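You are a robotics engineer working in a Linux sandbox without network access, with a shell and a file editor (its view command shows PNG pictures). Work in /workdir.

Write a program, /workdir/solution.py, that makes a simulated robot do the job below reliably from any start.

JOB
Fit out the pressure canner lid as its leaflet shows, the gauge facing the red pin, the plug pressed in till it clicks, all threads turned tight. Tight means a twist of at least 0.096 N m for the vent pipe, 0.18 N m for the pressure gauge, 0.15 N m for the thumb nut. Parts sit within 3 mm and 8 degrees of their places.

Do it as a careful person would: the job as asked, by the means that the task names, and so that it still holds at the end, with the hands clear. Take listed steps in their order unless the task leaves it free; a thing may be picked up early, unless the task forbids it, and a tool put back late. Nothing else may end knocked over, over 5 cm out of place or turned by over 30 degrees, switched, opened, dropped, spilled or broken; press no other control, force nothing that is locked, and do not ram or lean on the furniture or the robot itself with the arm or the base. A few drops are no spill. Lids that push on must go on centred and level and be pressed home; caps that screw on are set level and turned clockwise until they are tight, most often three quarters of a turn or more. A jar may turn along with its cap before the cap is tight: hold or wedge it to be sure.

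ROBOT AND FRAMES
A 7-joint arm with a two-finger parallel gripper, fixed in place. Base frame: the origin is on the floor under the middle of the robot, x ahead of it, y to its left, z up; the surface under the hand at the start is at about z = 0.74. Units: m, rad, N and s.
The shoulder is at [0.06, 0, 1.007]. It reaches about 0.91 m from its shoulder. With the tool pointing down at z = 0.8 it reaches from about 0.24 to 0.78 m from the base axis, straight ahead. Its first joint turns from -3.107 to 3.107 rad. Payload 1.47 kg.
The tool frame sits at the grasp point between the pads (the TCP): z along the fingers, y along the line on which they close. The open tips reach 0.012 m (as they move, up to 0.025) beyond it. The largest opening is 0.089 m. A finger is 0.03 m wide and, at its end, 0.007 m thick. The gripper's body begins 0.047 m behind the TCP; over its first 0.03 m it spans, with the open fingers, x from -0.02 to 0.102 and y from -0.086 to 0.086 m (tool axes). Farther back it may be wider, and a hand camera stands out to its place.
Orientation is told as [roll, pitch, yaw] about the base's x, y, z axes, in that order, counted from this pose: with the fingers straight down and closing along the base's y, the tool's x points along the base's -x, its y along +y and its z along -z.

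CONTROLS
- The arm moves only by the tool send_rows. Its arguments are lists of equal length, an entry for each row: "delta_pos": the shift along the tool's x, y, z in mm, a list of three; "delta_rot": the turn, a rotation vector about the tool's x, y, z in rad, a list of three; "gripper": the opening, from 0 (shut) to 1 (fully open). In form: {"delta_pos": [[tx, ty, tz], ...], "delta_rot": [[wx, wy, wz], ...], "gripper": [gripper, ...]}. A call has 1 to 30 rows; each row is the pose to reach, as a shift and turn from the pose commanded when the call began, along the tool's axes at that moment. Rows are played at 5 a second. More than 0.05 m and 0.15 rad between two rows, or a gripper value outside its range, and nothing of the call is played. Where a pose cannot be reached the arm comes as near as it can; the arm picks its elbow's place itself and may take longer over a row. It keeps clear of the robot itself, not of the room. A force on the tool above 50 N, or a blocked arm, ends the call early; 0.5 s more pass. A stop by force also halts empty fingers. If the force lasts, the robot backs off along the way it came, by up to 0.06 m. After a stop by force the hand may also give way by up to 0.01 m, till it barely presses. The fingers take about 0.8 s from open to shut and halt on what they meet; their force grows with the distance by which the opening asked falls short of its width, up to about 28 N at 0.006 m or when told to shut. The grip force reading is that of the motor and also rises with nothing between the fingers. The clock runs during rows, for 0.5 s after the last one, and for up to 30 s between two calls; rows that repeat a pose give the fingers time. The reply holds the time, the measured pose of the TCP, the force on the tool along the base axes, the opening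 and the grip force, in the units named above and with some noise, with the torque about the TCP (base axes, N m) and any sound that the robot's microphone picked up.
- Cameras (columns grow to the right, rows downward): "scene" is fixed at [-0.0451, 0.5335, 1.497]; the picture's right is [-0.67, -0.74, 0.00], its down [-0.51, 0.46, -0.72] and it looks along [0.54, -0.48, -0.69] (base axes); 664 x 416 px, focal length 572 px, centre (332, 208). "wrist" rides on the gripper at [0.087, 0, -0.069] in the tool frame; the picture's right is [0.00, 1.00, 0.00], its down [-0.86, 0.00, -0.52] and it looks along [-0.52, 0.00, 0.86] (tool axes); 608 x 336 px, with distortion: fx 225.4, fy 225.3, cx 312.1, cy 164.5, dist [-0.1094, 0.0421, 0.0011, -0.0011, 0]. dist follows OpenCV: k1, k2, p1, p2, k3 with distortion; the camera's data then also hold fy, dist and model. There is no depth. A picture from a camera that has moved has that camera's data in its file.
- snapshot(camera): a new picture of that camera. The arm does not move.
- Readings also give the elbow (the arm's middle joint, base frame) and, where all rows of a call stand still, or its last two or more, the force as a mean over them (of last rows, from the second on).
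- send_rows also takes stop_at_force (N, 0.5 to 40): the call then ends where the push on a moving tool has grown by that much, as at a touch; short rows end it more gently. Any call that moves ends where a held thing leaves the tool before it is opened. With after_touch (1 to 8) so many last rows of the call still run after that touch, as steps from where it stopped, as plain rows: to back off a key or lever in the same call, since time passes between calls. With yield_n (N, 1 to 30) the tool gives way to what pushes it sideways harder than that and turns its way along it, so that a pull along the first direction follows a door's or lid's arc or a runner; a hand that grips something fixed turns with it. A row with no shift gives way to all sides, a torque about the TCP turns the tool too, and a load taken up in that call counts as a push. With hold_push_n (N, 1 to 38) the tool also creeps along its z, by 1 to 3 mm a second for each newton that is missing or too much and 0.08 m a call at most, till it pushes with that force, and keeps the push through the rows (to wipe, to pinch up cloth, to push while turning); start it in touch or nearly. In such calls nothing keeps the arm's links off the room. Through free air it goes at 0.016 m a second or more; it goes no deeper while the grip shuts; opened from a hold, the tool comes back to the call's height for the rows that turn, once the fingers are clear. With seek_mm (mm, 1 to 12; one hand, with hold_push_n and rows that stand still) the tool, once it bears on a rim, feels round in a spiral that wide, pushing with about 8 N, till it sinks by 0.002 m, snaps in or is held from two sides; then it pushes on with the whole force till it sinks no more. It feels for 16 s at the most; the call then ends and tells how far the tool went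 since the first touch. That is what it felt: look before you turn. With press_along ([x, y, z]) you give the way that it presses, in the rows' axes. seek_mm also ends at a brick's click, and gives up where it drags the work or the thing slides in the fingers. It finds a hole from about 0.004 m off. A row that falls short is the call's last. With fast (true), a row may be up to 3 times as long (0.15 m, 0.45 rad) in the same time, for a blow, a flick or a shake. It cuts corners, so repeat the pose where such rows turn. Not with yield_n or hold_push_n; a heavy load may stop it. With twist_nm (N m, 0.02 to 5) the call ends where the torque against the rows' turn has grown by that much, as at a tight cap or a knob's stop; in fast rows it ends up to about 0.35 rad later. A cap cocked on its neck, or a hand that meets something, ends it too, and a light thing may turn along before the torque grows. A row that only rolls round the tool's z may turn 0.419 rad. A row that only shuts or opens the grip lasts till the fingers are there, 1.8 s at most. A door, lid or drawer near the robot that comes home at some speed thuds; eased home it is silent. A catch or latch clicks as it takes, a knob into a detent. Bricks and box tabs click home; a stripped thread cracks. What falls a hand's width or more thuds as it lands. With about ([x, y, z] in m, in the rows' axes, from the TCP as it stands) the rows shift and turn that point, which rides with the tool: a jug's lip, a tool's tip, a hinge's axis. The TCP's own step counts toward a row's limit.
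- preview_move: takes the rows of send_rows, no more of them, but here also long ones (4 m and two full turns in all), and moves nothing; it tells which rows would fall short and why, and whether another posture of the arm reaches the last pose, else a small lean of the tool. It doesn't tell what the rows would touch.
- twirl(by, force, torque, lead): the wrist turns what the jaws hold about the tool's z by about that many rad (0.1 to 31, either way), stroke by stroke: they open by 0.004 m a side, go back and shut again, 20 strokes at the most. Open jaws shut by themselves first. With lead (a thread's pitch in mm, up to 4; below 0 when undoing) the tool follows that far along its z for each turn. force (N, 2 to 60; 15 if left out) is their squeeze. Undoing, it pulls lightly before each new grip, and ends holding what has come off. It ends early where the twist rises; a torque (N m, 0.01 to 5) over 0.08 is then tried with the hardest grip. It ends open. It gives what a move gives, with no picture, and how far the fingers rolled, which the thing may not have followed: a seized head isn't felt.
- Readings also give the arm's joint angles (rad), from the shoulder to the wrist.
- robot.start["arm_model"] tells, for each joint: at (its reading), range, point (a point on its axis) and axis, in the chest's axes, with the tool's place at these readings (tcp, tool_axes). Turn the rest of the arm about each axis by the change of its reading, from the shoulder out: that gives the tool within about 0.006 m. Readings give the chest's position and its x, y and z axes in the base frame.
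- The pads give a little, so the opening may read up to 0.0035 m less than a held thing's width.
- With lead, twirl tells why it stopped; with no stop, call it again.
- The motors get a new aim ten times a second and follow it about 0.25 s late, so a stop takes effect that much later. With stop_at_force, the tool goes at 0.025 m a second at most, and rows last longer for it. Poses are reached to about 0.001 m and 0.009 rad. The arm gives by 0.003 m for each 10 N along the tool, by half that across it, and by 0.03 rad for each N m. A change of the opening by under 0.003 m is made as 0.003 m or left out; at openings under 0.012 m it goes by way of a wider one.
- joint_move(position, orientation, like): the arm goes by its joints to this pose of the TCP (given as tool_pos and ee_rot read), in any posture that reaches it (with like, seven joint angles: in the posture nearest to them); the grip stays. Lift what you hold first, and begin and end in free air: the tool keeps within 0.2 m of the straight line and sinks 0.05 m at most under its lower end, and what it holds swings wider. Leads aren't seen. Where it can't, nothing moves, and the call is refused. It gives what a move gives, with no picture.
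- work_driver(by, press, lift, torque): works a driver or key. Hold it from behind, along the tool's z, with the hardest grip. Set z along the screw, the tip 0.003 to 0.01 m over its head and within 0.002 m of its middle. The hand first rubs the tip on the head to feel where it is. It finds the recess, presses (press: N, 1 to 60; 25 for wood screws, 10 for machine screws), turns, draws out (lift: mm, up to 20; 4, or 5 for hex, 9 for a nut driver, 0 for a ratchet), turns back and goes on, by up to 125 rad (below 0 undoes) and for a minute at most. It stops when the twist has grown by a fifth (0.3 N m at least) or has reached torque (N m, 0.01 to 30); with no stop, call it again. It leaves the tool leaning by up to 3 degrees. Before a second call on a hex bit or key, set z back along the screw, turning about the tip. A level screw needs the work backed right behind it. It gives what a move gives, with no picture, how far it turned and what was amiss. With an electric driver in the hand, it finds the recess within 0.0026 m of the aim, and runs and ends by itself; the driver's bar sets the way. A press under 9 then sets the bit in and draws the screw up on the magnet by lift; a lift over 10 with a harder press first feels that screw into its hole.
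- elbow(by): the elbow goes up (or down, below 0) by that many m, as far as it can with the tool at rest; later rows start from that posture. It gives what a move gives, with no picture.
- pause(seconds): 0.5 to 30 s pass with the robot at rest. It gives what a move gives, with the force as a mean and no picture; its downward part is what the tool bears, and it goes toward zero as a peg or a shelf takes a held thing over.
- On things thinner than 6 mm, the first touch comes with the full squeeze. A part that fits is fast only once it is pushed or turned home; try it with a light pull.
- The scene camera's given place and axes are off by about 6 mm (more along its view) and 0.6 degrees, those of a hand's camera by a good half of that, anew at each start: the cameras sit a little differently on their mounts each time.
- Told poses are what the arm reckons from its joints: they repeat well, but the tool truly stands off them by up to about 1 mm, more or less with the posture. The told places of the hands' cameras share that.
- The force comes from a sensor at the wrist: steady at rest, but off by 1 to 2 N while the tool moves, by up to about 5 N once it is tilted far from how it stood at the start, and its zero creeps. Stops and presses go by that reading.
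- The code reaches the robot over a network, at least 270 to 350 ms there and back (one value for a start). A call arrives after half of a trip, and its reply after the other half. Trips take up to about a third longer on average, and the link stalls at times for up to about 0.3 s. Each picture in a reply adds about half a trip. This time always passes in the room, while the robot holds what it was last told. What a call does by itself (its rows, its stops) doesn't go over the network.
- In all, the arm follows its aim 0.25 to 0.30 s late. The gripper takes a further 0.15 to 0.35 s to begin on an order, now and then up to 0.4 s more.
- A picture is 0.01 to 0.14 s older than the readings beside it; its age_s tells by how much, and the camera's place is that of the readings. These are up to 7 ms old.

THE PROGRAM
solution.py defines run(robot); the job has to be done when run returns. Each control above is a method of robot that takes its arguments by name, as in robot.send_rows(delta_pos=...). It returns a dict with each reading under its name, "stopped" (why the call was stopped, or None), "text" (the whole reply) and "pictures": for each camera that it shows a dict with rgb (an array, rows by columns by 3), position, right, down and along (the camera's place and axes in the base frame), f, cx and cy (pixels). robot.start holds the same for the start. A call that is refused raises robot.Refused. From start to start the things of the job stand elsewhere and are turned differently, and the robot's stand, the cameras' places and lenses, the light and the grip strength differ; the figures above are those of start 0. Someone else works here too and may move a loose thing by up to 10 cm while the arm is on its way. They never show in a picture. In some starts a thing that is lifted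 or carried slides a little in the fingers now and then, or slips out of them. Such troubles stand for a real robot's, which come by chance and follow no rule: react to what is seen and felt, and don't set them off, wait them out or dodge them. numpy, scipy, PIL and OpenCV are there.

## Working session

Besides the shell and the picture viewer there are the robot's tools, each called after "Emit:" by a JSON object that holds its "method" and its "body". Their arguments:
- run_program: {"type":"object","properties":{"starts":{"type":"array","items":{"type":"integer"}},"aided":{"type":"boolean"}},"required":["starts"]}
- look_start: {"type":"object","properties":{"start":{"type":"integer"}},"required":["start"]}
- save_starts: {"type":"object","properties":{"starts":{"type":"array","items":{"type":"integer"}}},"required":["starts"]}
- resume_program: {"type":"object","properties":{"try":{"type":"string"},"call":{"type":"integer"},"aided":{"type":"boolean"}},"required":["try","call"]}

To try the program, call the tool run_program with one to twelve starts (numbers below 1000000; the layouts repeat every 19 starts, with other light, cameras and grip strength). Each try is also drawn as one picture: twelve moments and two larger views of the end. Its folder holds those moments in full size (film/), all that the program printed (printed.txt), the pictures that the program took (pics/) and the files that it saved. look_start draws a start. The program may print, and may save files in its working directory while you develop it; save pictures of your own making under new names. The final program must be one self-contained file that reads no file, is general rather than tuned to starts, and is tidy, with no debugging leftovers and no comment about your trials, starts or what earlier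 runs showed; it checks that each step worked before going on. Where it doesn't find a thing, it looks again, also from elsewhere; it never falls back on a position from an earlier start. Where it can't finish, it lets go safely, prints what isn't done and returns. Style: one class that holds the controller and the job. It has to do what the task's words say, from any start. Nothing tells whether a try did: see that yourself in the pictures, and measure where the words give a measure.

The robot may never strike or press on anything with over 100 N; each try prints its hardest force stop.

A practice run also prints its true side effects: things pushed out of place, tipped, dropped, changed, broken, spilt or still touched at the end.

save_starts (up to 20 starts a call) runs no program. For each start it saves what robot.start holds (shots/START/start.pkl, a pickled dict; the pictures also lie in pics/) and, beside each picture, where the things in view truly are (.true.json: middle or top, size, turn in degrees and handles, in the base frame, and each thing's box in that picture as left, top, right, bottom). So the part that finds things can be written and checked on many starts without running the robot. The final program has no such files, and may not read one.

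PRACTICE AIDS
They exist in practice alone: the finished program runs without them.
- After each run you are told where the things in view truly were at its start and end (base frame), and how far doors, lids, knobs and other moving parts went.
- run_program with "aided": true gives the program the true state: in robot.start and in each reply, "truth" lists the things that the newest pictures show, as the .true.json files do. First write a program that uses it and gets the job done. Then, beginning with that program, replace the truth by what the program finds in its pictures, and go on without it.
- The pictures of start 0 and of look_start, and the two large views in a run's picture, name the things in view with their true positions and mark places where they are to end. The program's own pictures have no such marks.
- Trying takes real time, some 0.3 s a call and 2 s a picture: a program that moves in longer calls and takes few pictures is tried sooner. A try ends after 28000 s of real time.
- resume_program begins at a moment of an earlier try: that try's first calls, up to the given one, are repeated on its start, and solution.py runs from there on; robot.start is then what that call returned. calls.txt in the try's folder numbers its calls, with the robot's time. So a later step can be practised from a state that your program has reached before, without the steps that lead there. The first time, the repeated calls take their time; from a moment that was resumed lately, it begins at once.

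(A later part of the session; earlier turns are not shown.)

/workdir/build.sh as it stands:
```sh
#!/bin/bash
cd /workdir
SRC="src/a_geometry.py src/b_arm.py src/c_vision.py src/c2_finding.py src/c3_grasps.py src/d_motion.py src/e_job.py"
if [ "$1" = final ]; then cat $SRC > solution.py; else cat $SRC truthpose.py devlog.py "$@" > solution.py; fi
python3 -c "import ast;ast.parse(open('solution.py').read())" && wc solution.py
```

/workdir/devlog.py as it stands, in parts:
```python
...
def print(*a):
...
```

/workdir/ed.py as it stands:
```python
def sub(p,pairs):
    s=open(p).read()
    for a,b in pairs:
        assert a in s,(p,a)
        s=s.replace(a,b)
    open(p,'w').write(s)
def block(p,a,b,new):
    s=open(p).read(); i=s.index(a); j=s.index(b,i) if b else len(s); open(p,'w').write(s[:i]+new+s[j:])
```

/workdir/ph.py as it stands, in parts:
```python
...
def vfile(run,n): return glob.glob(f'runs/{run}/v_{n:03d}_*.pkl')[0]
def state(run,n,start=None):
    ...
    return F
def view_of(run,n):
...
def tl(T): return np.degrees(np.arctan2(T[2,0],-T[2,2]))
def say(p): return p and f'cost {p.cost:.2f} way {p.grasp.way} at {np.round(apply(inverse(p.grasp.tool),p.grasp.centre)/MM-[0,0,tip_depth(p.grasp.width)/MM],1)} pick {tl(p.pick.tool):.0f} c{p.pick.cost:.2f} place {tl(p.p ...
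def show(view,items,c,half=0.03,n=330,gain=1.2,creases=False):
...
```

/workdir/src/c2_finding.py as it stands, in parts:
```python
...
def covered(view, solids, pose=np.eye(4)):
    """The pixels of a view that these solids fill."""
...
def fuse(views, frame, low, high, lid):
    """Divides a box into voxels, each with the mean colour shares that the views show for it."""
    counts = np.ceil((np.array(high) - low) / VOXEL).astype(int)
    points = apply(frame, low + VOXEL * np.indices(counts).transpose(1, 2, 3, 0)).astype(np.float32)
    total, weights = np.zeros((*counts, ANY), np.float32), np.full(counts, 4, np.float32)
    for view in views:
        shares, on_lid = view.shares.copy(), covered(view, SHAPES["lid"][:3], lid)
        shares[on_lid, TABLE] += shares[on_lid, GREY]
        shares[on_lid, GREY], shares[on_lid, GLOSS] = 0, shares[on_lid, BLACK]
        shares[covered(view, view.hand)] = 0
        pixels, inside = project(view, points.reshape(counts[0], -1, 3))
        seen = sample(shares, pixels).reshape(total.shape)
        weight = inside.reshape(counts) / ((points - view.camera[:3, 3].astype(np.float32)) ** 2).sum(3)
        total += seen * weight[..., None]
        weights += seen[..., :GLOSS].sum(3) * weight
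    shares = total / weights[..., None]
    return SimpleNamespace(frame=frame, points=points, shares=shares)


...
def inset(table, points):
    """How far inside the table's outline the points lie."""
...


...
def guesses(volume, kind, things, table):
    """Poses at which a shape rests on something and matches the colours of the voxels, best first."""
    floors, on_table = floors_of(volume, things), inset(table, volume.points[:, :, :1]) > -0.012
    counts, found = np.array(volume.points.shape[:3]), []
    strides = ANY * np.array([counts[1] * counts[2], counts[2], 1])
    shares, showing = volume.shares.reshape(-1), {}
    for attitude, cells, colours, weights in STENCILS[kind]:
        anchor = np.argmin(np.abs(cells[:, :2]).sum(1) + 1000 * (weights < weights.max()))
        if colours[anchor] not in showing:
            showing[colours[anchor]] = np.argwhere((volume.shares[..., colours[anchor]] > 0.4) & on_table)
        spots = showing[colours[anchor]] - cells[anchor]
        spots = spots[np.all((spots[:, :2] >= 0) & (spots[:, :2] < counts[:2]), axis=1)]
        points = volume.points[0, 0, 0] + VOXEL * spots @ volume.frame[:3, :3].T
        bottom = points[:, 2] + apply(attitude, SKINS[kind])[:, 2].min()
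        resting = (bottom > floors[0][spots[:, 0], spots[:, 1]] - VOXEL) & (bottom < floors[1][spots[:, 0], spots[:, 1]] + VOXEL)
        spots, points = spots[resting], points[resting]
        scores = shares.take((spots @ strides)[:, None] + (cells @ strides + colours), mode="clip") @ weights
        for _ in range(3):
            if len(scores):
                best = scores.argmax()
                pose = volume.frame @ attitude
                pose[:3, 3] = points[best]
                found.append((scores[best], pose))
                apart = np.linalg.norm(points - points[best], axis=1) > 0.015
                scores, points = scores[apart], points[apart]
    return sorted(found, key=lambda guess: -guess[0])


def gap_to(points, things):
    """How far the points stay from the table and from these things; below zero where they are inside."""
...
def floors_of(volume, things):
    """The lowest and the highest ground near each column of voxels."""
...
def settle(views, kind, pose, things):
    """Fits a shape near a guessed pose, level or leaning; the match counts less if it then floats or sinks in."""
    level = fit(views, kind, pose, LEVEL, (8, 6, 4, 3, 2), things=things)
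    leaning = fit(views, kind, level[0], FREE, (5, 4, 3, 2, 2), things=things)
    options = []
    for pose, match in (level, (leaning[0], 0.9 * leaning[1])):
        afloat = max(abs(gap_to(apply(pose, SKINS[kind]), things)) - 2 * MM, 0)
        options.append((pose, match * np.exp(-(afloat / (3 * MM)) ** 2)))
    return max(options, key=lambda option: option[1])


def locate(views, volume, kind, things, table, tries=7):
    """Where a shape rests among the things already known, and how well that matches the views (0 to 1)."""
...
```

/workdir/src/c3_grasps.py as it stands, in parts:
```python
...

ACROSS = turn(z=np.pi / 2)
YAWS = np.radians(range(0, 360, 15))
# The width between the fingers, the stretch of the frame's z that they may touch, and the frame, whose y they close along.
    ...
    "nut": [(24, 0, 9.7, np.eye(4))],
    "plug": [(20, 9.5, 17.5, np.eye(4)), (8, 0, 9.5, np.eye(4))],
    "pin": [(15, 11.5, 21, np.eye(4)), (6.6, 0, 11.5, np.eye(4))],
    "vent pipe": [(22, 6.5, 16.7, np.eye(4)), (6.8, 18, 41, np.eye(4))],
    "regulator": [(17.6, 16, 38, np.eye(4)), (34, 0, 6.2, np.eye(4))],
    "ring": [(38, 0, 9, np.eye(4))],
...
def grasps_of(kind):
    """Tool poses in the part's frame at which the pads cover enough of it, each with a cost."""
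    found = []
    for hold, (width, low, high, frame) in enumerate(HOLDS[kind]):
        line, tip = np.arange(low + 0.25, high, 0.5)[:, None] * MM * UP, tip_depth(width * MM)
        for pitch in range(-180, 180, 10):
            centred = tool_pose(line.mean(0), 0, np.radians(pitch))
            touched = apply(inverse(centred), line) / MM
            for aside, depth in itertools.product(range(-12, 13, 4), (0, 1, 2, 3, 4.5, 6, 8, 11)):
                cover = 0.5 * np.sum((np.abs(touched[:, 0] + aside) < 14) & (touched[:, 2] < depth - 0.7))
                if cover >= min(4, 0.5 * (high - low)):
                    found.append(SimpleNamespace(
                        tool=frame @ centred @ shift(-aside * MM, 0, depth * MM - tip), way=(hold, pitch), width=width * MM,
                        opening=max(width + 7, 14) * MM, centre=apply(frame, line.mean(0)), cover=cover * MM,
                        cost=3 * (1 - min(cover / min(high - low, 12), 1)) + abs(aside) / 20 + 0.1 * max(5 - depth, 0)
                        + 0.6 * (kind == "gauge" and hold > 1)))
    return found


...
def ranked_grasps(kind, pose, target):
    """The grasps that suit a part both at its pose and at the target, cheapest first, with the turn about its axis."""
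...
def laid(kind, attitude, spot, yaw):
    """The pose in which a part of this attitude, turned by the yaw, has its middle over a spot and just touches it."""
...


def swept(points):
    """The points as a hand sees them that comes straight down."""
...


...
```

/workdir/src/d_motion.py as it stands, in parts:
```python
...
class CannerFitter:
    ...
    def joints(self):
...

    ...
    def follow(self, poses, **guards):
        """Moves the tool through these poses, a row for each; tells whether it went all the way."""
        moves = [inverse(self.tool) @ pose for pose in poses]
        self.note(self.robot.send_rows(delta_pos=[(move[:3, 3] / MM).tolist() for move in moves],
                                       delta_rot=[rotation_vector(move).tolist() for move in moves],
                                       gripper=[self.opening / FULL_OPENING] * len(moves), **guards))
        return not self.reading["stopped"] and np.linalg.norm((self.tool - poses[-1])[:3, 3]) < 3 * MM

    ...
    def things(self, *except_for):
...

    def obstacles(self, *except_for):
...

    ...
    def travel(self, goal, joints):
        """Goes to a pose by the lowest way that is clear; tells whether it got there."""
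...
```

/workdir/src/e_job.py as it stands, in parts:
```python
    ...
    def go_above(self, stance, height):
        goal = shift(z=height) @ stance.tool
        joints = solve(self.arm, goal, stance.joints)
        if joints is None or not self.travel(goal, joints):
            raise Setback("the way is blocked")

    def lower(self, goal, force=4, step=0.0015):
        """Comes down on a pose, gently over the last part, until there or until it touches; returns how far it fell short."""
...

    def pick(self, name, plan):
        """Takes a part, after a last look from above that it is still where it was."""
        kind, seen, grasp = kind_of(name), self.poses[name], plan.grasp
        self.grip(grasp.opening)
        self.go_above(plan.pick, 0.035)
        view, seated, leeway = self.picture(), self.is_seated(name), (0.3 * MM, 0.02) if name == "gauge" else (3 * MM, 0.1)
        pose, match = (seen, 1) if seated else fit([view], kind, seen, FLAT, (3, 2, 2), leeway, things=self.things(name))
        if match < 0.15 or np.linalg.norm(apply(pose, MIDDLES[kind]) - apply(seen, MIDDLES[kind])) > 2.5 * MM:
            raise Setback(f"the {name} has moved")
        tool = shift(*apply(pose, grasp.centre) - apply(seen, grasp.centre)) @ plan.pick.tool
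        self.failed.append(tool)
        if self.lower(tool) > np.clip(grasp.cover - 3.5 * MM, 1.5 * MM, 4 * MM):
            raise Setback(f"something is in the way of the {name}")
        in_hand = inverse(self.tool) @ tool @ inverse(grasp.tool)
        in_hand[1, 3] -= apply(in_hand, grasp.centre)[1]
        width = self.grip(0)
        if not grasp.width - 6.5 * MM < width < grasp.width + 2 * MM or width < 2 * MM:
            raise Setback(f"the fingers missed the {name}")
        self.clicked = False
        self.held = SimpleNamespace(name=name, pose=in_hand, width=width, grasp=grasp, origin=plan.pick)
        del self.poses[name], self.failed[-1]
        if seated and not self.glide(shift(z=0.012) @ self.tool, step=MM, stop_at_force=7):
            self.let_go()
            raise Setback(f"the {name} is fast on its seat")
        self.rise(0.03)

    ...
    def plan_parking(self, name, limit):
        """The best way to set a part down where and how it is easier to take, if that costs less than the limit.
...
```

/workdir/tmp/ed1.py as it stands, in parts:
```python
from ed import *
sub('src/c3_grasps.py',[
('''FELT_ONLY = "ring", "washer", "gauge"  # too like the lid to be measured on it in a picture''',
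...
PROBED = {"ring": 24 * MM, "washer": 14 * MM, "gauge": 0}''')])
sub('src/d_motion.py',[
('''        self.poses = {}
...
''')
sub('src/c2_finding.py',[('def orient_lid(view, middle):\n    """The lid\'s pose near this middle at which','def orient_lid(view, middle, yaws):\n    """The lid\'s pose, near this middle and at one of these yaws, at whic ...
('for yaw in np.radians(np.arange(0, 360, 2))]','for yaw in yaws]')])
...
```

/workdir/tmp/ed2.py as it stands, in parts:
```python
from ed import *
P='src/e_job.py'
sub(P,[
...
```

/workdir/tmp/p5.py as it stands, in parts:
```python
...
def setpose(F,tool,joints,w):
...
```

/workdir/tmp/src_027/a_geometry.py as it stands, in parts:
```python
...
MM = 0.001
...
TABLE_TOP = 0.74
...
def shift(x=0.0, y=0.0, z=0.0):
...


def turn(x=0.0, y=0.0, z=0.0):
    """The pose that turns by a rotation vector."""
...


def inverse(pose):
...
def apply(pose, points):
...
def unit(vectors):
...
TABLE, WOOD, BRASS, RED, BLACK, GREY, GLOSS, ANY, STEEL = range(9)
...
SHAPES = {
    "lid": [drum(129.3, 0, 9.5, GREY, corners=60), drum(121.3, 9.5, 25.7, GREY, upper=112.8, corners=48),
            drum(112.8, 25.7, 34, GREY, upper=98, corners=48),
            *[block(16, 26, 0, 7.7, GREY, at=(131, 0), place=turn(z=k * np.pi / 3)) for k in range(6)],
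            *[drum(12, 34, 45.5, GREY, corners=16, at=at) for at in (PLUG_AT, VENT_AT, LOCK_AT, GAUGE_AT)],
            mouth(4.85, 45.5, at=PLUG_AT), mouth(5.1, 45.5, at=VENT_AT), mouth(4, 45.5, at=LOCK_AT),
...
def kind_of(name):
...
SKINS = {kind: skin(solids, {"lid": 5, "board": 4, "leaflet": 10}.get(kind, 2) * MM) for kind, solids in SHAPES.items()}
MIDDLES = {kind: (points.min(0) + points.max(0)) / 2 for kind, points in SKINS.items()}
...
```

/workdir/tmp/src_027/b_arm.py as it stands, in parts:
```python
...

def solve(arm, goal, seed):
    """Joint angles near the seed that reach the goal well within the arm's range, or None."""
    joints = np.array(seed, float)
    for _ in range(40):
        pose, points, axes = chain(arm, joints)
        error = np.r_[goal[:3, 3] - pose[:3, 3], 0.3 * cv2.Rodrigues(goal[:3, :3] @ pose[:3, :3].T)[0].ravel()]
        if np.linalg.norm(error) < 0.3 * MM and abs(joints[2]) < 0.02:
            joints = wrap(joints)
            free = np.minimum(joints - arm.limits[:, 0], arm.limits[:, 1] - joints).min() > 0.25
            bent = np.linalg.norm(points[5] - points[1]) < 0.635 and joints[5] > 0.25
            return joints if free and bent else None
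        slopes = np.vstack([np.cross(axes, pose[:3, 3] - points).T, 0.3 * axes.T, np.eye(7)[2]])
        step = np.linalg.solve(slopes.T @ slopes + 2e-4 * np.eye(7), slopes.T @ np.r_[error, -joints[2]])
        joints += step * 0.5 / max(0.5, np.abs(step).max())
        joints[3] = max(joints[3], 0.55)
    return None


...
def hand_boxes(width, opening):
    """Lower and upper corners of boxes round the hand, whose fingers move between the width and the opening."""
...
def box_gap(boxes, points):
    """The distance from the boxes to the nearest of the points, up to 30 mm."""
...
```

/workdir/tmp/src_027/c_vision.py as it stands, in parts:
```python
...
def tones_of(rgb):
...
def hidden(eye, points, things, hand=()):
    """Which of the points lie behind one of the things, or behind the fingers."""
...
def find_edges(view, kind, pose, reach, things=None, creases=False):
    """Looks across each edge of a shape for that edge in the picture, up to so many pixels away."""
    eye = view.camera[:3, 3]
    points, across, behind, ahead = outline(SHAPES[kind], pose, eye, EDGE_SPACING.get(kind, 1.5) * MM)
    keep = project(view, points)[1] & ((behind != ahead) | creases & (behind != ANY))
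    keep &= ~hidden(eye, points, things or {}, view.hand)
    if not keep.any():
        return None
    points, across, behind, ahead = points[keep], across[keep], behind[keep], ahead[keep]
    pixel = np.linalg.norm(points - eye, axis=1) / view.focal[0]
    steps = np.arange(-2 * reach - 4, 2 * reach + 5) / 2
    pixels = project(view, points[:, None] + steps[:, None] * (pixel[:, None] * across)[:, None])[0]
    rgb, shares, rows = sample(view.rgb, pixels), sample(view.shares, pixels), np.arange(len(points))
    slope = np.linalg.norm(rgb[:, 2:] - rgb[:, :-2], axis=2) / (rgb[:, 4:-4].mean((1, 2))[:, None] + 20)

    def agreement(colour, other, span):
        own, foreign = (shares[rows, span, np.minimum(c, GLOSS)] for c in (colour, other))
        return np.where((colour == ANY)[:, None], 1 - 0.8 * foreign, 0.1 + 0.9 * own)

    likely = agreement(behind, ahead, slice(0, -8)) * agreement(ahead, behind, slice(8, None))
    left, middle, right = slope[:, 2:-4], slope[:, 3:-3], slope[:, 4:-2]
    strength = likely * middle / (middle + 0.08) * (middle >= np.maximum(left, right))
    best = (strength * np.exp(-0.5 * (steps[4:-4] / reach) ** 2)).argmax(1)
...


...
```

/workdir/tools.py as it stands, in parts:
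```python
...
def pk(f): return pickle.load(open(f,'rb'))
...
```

```bash
cd /workdir && cp -r src tmp/src_030 && cat > tmp/ed40.py <<'EOF'
from ed import *
sub('src/d_motion.py',[("np.linalg.norm((self.tool - poses[-1])[:3, 3]) < 3 * MM","np.linalg.norm((self.tool - poses[-1])[:3, 3]) < 6 * MM")])
sub('src/b_arm.py',[('''def solve(arm, goal, seed):
    """Joint angles near the seed that reach the goal well within the arm's range, or None."""''','''def solve(arm, goal, seed, spare=1.0):
    """Joint angles near the seed that reach the goal with some of the arm's range to spare, or None."""'''),
("arm.limits[:, 1] - joints).min() > 0.25\n","arm.limits[:, 1] - joints).min() > 0.1 + 0.15 * spare\n"),
("< 0.635 and joints[5] > 0.25","< 0.647 - 0.012 * spare and joints[5] > 0.1 + 0.15 * spare"),
("joints[3] = max(joints[3], 0.55)","joints[3] = max(joints[3], 0.45 + 0.1 * spare)")])
sub('src/e_job.py',[('''        joints = solve(self.arm, goal, stance.joints)
        if joints is None or not self.travel(goal, joints):
''','''        joints = solve(self.arm, goal, stance.joints, spare=0)
        if joints is None or not self.travel(goal, joints):
            self.failed.append(stance.tool)
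'''),
('''        if self.lower(tool) > np.clip(grasp.cover - 3.5 * MM, 1.5 * MM, 4 * MM):
''','''        to_ground = 3 * MM if kind == "washer" and grasp.depth < 3 * MM else 0
        if self.lower(shift(z=-to_ground) @ tool, force=3) - to_ground > np.clip(grasp.cover - 3.5 * MM, 1.5 * MM, 4 * MM):
''')])
sub('src/c3_grasps.py',[('''ACROSS = turn(z=np.pi / 2)
''','''ACROSS, ENDWISE = turn(z=np.pi / 2), turn(x=np.pi / 2)
'''),
('(8, 0, 9.5, np.eye(4))]','(8, 0, 9.5, np.eye(4)), (19, -3.5, 3.5, shift(z=9.5 * MM) @ ENDWISE)]'),
('(6.6, 0, 11.5, np.eye(4))]','(6.6, 0, 11.5, np.eye(4)), (22, -3, 3, shift(z=11 * MM) @ ENDWISE)]'),
('(6.8, 18, 41, np.eye(4))]','(6.8, 18, 41, np.eye(4)), (10.2, 4, 11, shift(z=11.6 * MM) @ ENDWISE)]'),
('(34, 0, 6.2, np.eye(4))]','(34, 0, 6.2, np.eye(4)), (40, -7, 7, shift(z=20 * MM) @ ENDWISE)]'),
('cover=cover * MM,\n','cover=cover * MM, depth=depth * MM,\n'),
])
sub('src/c2_finding.py',[('''        afloat = max(abs(gap_to(apply(pose, SKINS[kind]), things)) - 2 * MM, 0)
''','''        gap = gap_to(apply(pose, SKINS[kind]), things)
        afloat = max(gap - 2 * MM, -gap - 1 * MM, 0)
''')])
EOF
python3 tmp/ed40.py 2>&1 || PYTHONPATH=. python3 tmp/ed40.py
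cat > tmp/p6.py <<'EOF'
from ph import *
from tmp.p5 import *
for run,n in (('030_start120',44),('030_start120',48),('030_start122',48)):
    F=state(run,n); name='vent pipe'
    v=pk(vfile(run,n-1)); setpose(F,v['tool'],v['joints'],v['width'])
    if name not in F.poses: print('none'); continue
    t0=time.time(); p=F.plan_parking(name,np.inf); print(run,n,say(p),time.time()-t0)
    if p:
        goal=shift(z=0.035)@p.pick.tool; j=solve(F.arm,goal,p.pick.joints,0); print(j)
EOF
OMP_NUM_THREADS=1 PYTHONPATH=$PYTHONPATH:. python3 tmp/p6.py
```

```text
030_start120 44 cost 4.29 way (1, -90) at [ 8. -0. -1.] pick -0 c1.89 place 0 c0.00 q [ 0.5  0.7  0.   1.6  0.   0.8 -1.2] 6.052441596984863
[-0.294  0.131  0.     2.403  0.429  0.67  -0.409]
030_start120 48 None 4.321874380111694
030_start122 48 cost 3.60 way (0, 90) at [12.  0. -6.] pick 0 c1.95 place 0 c0.00 q [ 1.1  0.6  0.   1.8  0.   0.7 -1.2] 5.42150092124939
[ 0.252  0.307 -0.     2.161  0.     0.673 -0.122]
```

```bash
cd /workdir && cat > tmp/p7.py <<'EOF'
from ph import *
run='030_start120'
ims=[]
for n in (41,42,43,45,46,47):
    v=view_of(run,n); F=state(run,44 if n<44 else 48)
    c=apply(F.poses['vent pipe'],MIDDLES['vent pipe'])
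    ims.append(show(v,[('vent pipe',F.poses['vent pipe'])],c,half=0.06,n=400))
cv2.imwrite('tmp/o.png',np.vstack([np.hstack(ims[:3]),np.hstack(ims[3:])]))
F=state(run,44)
for k,p in F.poses.items():
    q=inverse(F.poses['lid'])@p; print(k,np.round(apply(q,MIDDLES[kind_of(k)])/MM),np.round(q[:3,2],2),np.round(q[:3,0],2))
EOF
OMP_NUM_THREADS=1 PYTHONPATH=$PYTHONPATH:. python3 tmp/p7.py
```

```text
lid [ 0.  0. 36.] [0. 0. 1.] [ 1. -0.  0.]
leaflet [239.  -1. 145.] [0. 0. 1.] [ 1.   -0.01  0.  ]
board [ -37. -189.   14.] [0. 0. 1.] [0.99 0.11 0.  ]
rest [-108.  215.    8.] [0. 0. 1.] [0.89 0.46 0.  ]
gauge [-175. -172.   20.] [-0.69  0.64 -0.34] [ 0.25 -0.23 -0.94]
regulator [-10. 202.  20.] [0. 0. 1.] [1. 0. 0.]
first ring [ 52. 194.   5.] [0. 0. 1.] [ 1.   -0.01  0.  ]
second ring [  6. 274.   5.] [0. 0. 1.] [ 1.   -0.01  0.  ]
washer [-108.  215.   17.] [0. 0. 1.] [ 1.   -0.01  0.  ]
handle [ 0. -0. 51.] [0. 0. 1.] [1.   0.01 0.  ]
nut [ 0.  0. 73.] [0. 0. 1.] [0.09 1.   0.  ]
plug [-38.  66.  46.] [0. 0. 1.] [-0.71 -0.7   0.  ]
pin [-70.  -0.  46.] [0. 0. 1.] [0.26 0.96 0.  ]
vent pipe [   2. -140.   10.] [-0.97  0.24  0.  ] [-0.  0. -1.]
```

View /workdir/tmp/o.png

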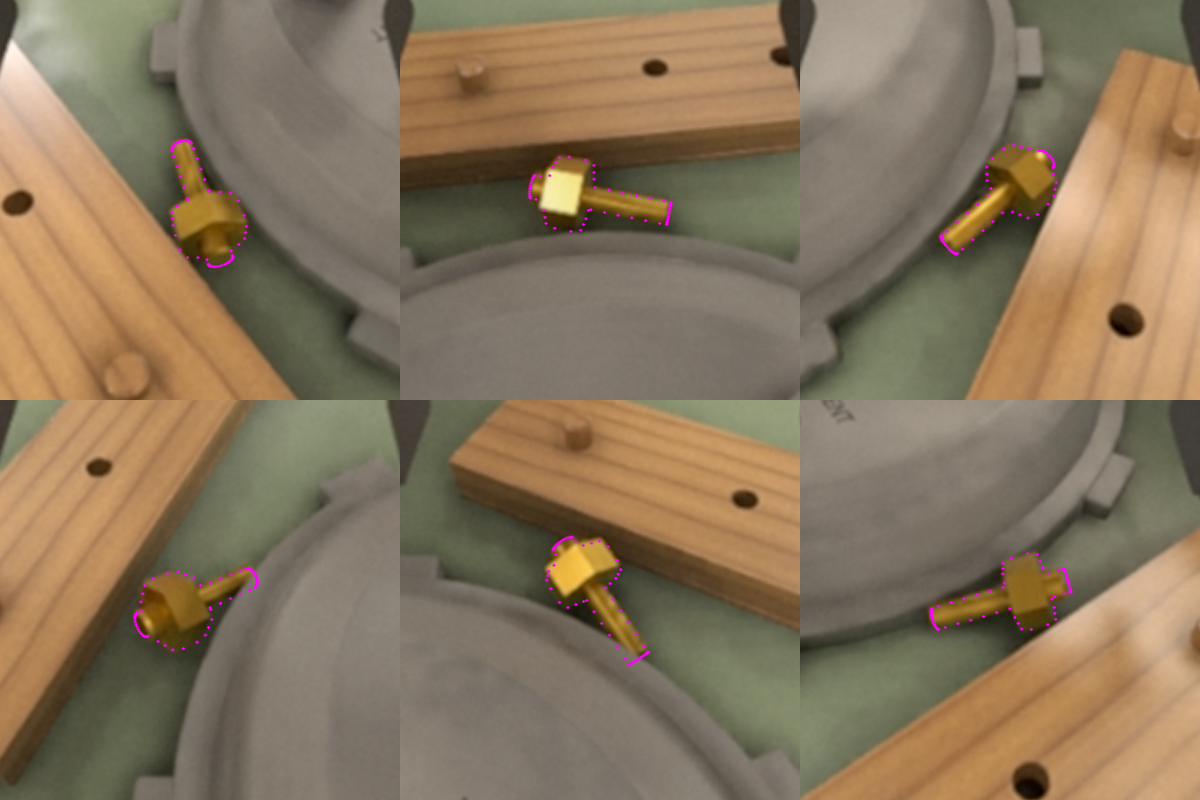

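```bash
cd /workdir && cat > tmp/ed41.py <<'EOF'
from ed import *
block('src/c3_grasps.py','                cover = 0.5 * np.sum(','    return found','''                bites = depth - touched[np.abs(touched[:, 0] + aside) < 14, 2]
                cover = 0.5 * np.sum(bites > 0.7)
                if cover >= min(4, 0.5 * (high - low)):
                    cost = (3 * (1 - min(cover / min(high - low, 12), 1)) + abs(aside) / 20 + 0.1 * max(5 - depth, 0)
                            + max(3 - bites.max(), 0) + 0.6 * (kind == "gauge" and hold > 1))
                    found.append(SimpleNamespace(
                        tool=frame @ centred @ shift(-aside * MM, 0, depth * MM - tip), way=(hold, pitch), cost=cost,
                        width=width * MM, opening=max(width + 7, 14) * MM, centre=apply(frame, line.mean(0)),
                        cover=cover * MM, depth=depth * MM))
''')
EOF
PYTHONPATH=. python3 tmp/ed41.py
cat > tmp/p8.py <<'EOF'
from ph import *
from tmp.p5 import *
for run,n in (('030_start120',44),('030_start120',48)):
    F=state(run,n); name='vent pipe'
    v=pk(vfile(run,n-1)); setpose(F,v['tool'],v['joints'],v['width'])
    pose=F.poses[name]; G=grasps_of(name); pts=F.obstacles(name); own=apply(pose,SKINS[name])
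    near=swept(pts[np.linalg.norm(pts-pose[:3,3],axis=1)<0.2])
    res={}
    target=laid(name,turn(y=np.pi/2),np.array([0.4,0,0.74]),0)
    for cost,i,spin in ranked_grasps(name,pose,target):
        g=G[i]
        if len(res.get(g.way[0],[]))>600: continue
        tool=pose@turn(z=spin)@g.tool; back=inverse(tool); cl=hand_boxes(g.width+0.6*MM,g.opening)
        o=apply(pose@turn(z=spin),SKINS[name])
        play=box_gap(hand_boxes(g.opening,g.opening),apply(back,swept(o))); c=box_gap(cl,apply(back,o)); gap=box_gap(cl,apply(back,near))
        res.setdefault(g.way[0],[]).append((round(min(gap,play)/MM,1) if c>0 else -1,round(cost,2),round(gap/MM,1),round(play/MM,1),g.way,g.depth/MM,round(tl(tool)),round(tool[2,1],2)))
    for k in res: print(n,k,len(res[k]),sorted(res[k],reverse=True)[:4])
    print(say(F.plan_parking(name,np.inf)))
EOF
OMP_NUM_THREADS=1 PYTHONPATH=$PYTHONPATH:. python3 tmp/p8.py | sed 's/np.float64//g'
```

```text
44 2 601 [((0.9), (2.07), (4.1), (0.9), (2, 90), 3.0, 45, (0.0)), ((0.9), (2.07), (0.9), (0.9), (2, 80), 3.0, 35, (0.0)), ((0.9), (1.92), (2.6), (0.9), (2, 90), 4.5, 45, (0.0)), ((0.9), (1.87), (1.1), (0.9), (2, 90), 6.0, 45, (0.0))]
44 1 472 [((1.2), (4.5), (1.2), (3.6), (1, 90), 1.0, 0, (0.26)), ((1.2), (4.3), (1.2), (3.6), (1, 90), 1.0, 0, (0.26)), ((0.7), (4.72), (0.7), (3.6), (1, 110), 2.0, 20, (0.26)), ((0.7), (4.61), (0.7), (3.6), (1, 100), 1.0, 10, (0.26))]
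44 0 292 [((0.0), (6.23), (0.0), (5.0), (0, 150), 1.0, 60, (0.26)), ((0.0), (6.23), (0.0), (5.0), (0, 150), 1.0, 60, (-0.26)), ((0.0), (5.44), (0.0), (5.0), (0, 90), 1.0, 0, (0.26)), ((0.0), (5.44), (0.0), (5.0), (0, 90), 1.0, 0, (0.26))]
cost 6.29 way (1, -90) at [ 8. -0. -1.] pick -0 c1.89 place 0 c0.00 q [ 0.5  0.7  0.   1.6  0.   0.8 -1.2]
48 0 343 [((0.0), (5.94), (0.0), (3.6), (0, 150), 0.0, 42, (0.25)), ((0.0), (5.94), (0.0), (3.6), (0, 150), 0.0, 42, (-0.25)), ((0.0), (5.92), (0.0), (4.9), (0, 160), 0.0, 52, (0.25)), ((0.0), (5.92), (0.0), (4.9), (0, 160), 0.0, 52, (-0.25))]
48 1 124 [((0.0), (5.62), (0.0), (3.2), (1, 110), 0.0, 2, (0.25)), ((0.0), (5.62), (0.0), (3.2), (1, 110), 0.0, 2, (-0.25)), ((0.0), (5.06), (0.0), (1.1), (1, 120), 0.0, 12, (0.25)), ((0.0), (5.06), (0.0), (1.1), (1, 120), 0.0, 12, (-0.25))]
48 2 574 [((1.0), (5.62), (3.4), (1.0), (2, 80), 1.0, 50, (0.29)), ((0.9), (5.77), (1.7), (0.9), (2, 90), 1.0, 45, (0.29)), ((0.9), (4.31), (2.6), (0.9), (2, 80), 2.0, 50, (0.29)), ((0.9), (4.03), (1.9), (0.9), (2, 80), 4.5, 50, (0.29))]
None
```

```bash
cd /workdir && sed -i 's/(10.2, 4, 11, shift/(10.2, 5, 11, shift/' src/c3_grasps.py && OMP_NUM_THREADS=1 PYTHONPATH=$PYTHONPATH:. python3 tmp/p8.py | sed 's/np.float64//g' | grep -v '^4. [01]'; OMP_NUM_THREADS=1 PYTHONPATH=$PYTHONPATH:. python3 tmp/p6.py
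```

```text
44 2 601 [((1.4), (1.93), (4.1), (1.4), (2, 90), 3.0, 45, (0.0)), ((1.4), (1.78), (2.6), (1.4), (2, 90), 4.5, 45, (0.0)), ((1.1), (1.73), (1.1), (1.4), (2, 90), 6.0, 45, (0.0)), ((1.0), (1.93), (1.0), (1.3), (2, 80), 3.0, 35, (0.0))]
cost 3.64 way (2, 90) at [-12.   0.  -3.] pick 45 c1.10 place -0 c0.42 q [ 0.6 -0.1  0.   2.8 -0.   0.4 -2.7]
48 2 601 [((1.4), (5.62), (1.7), (1.4), (2, 90), 1.0, 45, (0.29)), ((1.4), (5.6), (3.4), (1.4), (2, 80), 1.0, 50, (0.29)), ((1.3), (6.34), (2.1), (1.3), (2, 100), 1.0, 55, (0.29)), ((1.3), (4.49), (2.0), (1.3), (2, 100), 2.0, 55, (0.29))]
cost 9.34 way (2, -40) at [-12.   0.  -1.] pick 20 c2.31 place 50 c2.07 q [ 0.5  0.5  0.   2.   2.3  0.4 -2.6]
030_start120 44 cost 3.64 way (2, 90) at [-12.   0.  -3.] pick 45 c1.10 place -0 c0.42 q [ 0.6 -0.1  0.   2.8 -0.   0.4 -2.7] 8.285793542861938
[-0.514  0.352  0.     2.167  0.871  1.093 -2.46 ]
030_start120 48 cost 9.34 way (2, -40) at [-12.   0.  -1.] pick 20 c2.31 place 50 c2.07 q [ 0.5  0.5  0.   2.   2.3  0.4 -2.6] 4.72995662689209
[-0.212  0.063 -0.     2.547  1.038  0.337 -2.395]
030_start122 48 cost 2.16 way (2, 90) at [-12.   0.  -6.] pick 0 c0.49 place -0 c0.42 q [0.5 0.2 0.  2.4 0.  0.5 0.4] 4.085815191268921
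[0.216 0.347 0.    2.101 0.    0.693 1.412]
```

```bash
cd /workdir && cat > tmp/p9.py <<'EOF'
from ph import *
run='030_start121'
ims=[]
for n in (95,96,97,106,107,116):
    v=view_of(run,n); lid=v.raw['poses']['lid']
    rgb=v.raw['pic']['rgb']; on=covered(v,SHAPES['lid'][:3],lid)
    L=tones_of(rgb)[...,2]
    Lb=cv2.medianBlur(np.clip((L-2.3)*70,0,255).astype(np.uint8),41)/70+2.3
    d=(L-Lb)
    im=np.clip(128+d*400,0,255).astype(np.uint8); im[~on]=0
    ims.append(np.hstack([rgb[...,::-1],np.dstack([im]*3)]))
cv2.imwrite('tmp/o.png',np.vstack(ims[:4]))
EOF
OMP_NUM_THREADS=1 PYTHONPATH=$PYTHONPATH:. python3 tmp/p9.py
```

```text
(no output)
```

View /workdir/tmp/o.png

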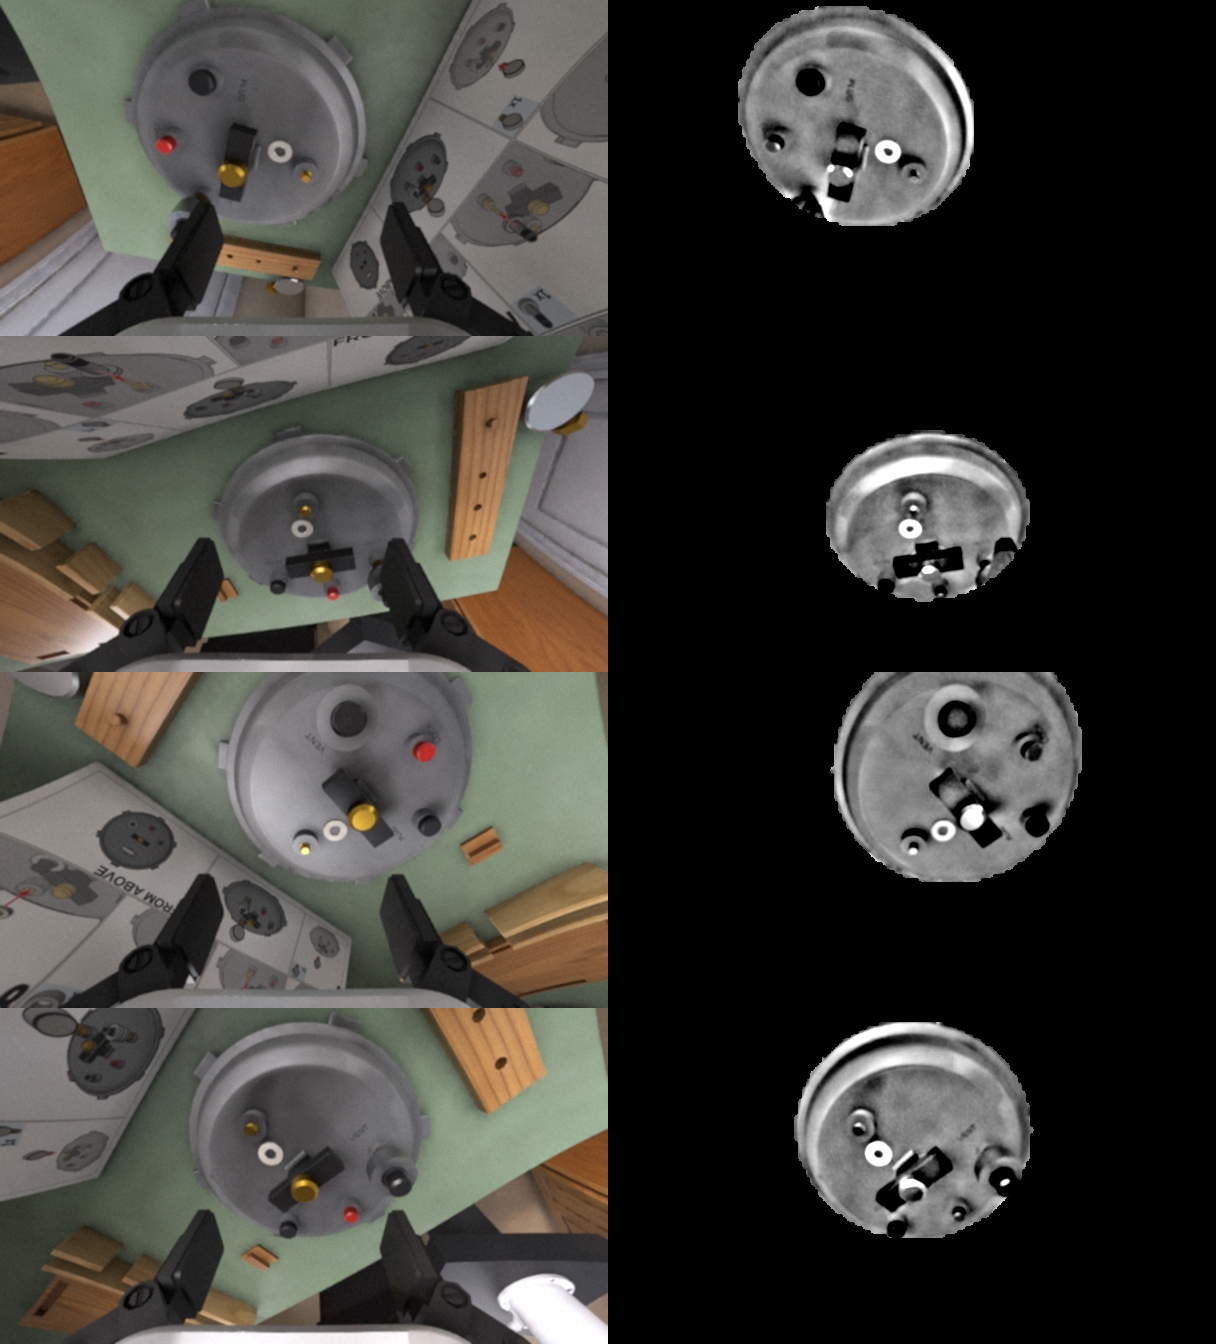

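```bash
cd /workdir && cat > tmp/ed42.py <<'EOF'
from ed import *
sub('src/c2_finding.py',[('''        shares, on_lid = view.shares.copy(), covered(view, SHAPES["lid"][:3], lid)
''','''        shares, grey = view.shares.copy(), view.rgb.mean(2)
        on_lid = covered(view, SHAPES["lid"][:3], lid) & (grey < 1.25 * cv2.medianBlur(grey.astype(np.uint8), 61))
''')])
sub('src/c_vision.py',[('''    def agreement(colour, other, span):
        own, foreign = (shares[rows, span, np.minimum(c, GLOSS)] for c in (colour, other))
        return np.where((colour == ANY)[:, None], 1 - 0.8 * foreign, 0.1 + 0.9 * own)
''','''    def agreement(colour, other, span):
        own, foreign = (shares[rows, span, np.minimum(c, GLOSS)] for c in (colour, other))
        foreign[before_lid & (other == GREY)] = 0
        return np.where((colour == ANY)[:, None], 1 - 0.8 * foreign, 0.1 + 0.9 * own)
'''),
('''    pixel = np.linalg.norm(points - eye, axis=1) / view.focal[0]
''','''    before_lid = hidden(eye, points + 0.1 * unit(points - eye), {"lid": things["lid"]} if "lid" in (things or {}) else {})
    pixel = np.linalg.norm(points - eye, axis=1) / view.focal[0]
''')])
EOF
PYTHONPATH=. python3 tmp/ed42.py
cat > tmp/p10.py <<'EOF'
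from ph import *
run='030_start121'
for ns,mid,rad in (((95,96,97),None,0.16),(range(98,108),'lid',0.42),(range(108,118),'lid',0.42)):
    F=state(run,list(ns)[-1]); views=[view_of(run,n) for n in ns]; lid=F.poses['lid']
    m=lid[:3,3] if mid else apply(lid,[0.066,0,0])
    t0=time.time(); vol=fuse(views,shift(*m[:2],TABLE_TOP),[-rad,-rad,0],[rad,rad,0.1],lid)
    for l,p in guesses(vol,'washer',F.things('washer'),F.table): print('  guess',round(l,2),np.round(apply(inverse(lid),p[:3,3])/MM))
    pose,match=locate(views,vol,'washer',F.things('washer'),F.table); print(match,np.round(apply(inverse(lid),pose[:3,3])/MM,1),pose[2,2],time.time()-t0)
EOF
OMP_NUM_THREADS=1 PYTHONPATH=$PYTHONPATH:. python3 tmp/p10.py
```

```text
  guess 0.83 [35. 12. 33.]
  guess 0.46 [176. 101.   0.]
  guess 0.34 [178. -99.   0.]
0.6472764113269165 [35.5 12.8 34.3] 1.0 0.4254488945007324
  guess 0.74 [34. 13. 33.]
  guess 0.46 [132.   1.   3.]
  guess 0.38 [175. 199.   0.]
0.6899508786599399 [35.4 12.9 34.5] 1.0 3.715216875076294
  guess 0.75 [34. 13. 33.]
  guess 0.41 [ 180. -198.    0.]
  guess 0.4 [175. 199.   0.]
0.6300199468414106 [35.3 12.7 34.4] 1.0 3.2813971042633057
```

```bash
cd /workdir && cat > tmp/ed43.py <<'EOF'
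from ed import *
sub('src/c2_finding.py',[('''    floors, on_table = floors_of(volume, things), inset(table, volume.points[:, :, :1]) > -0.012
''','''    floors, feet = floors_of(volume, things), volume.points[:, :, :1]
    past_leaflet, beside_leaflet, _ = np.moveaxis(apply(inverse(things["leaflet"]), feet), -1, 0)
    on_table = (inset(table, feet) > -0.012) & ((past_leaflet < 0) | (np.abs(beside_leaflet) > 0.21))
''')])
EOF
PYTHONPATH=. python3 tmp/ed43.py; OMP_NUM_THREADS=1 PYTHONPATH=$PYTHONPATH:. python3 tmp/p10.py; ./build.sh
```

```text
  guess 0.83 [35. 12. 33.]
  guess 0.44 [174. 103.   0.]
  guess 0.31 [ 66. 112.   6.]
0.6472764113269165 [35.5 12.8 34.3] 1.0 0.42257046699523926
  guess 0.74 [34. 13. 33.]
  guess 0.46 [132.   1.   3.]
  guess 0.37 [ 291. -286.   -3.]
0.6899508786599399 [35.4 12.9 34.5] 1.0 3.5761895179748535
  guess 0.75 [34. 13. 33.]
  guess 0.37 [ 291. -286.    0.]
  guess 0.35 [172. 196.   0.]
0.6300199468414106 [35.3 12.7 34.4] 1.0 3.4094221591949463
 1605 10399 89081 solution.py
```

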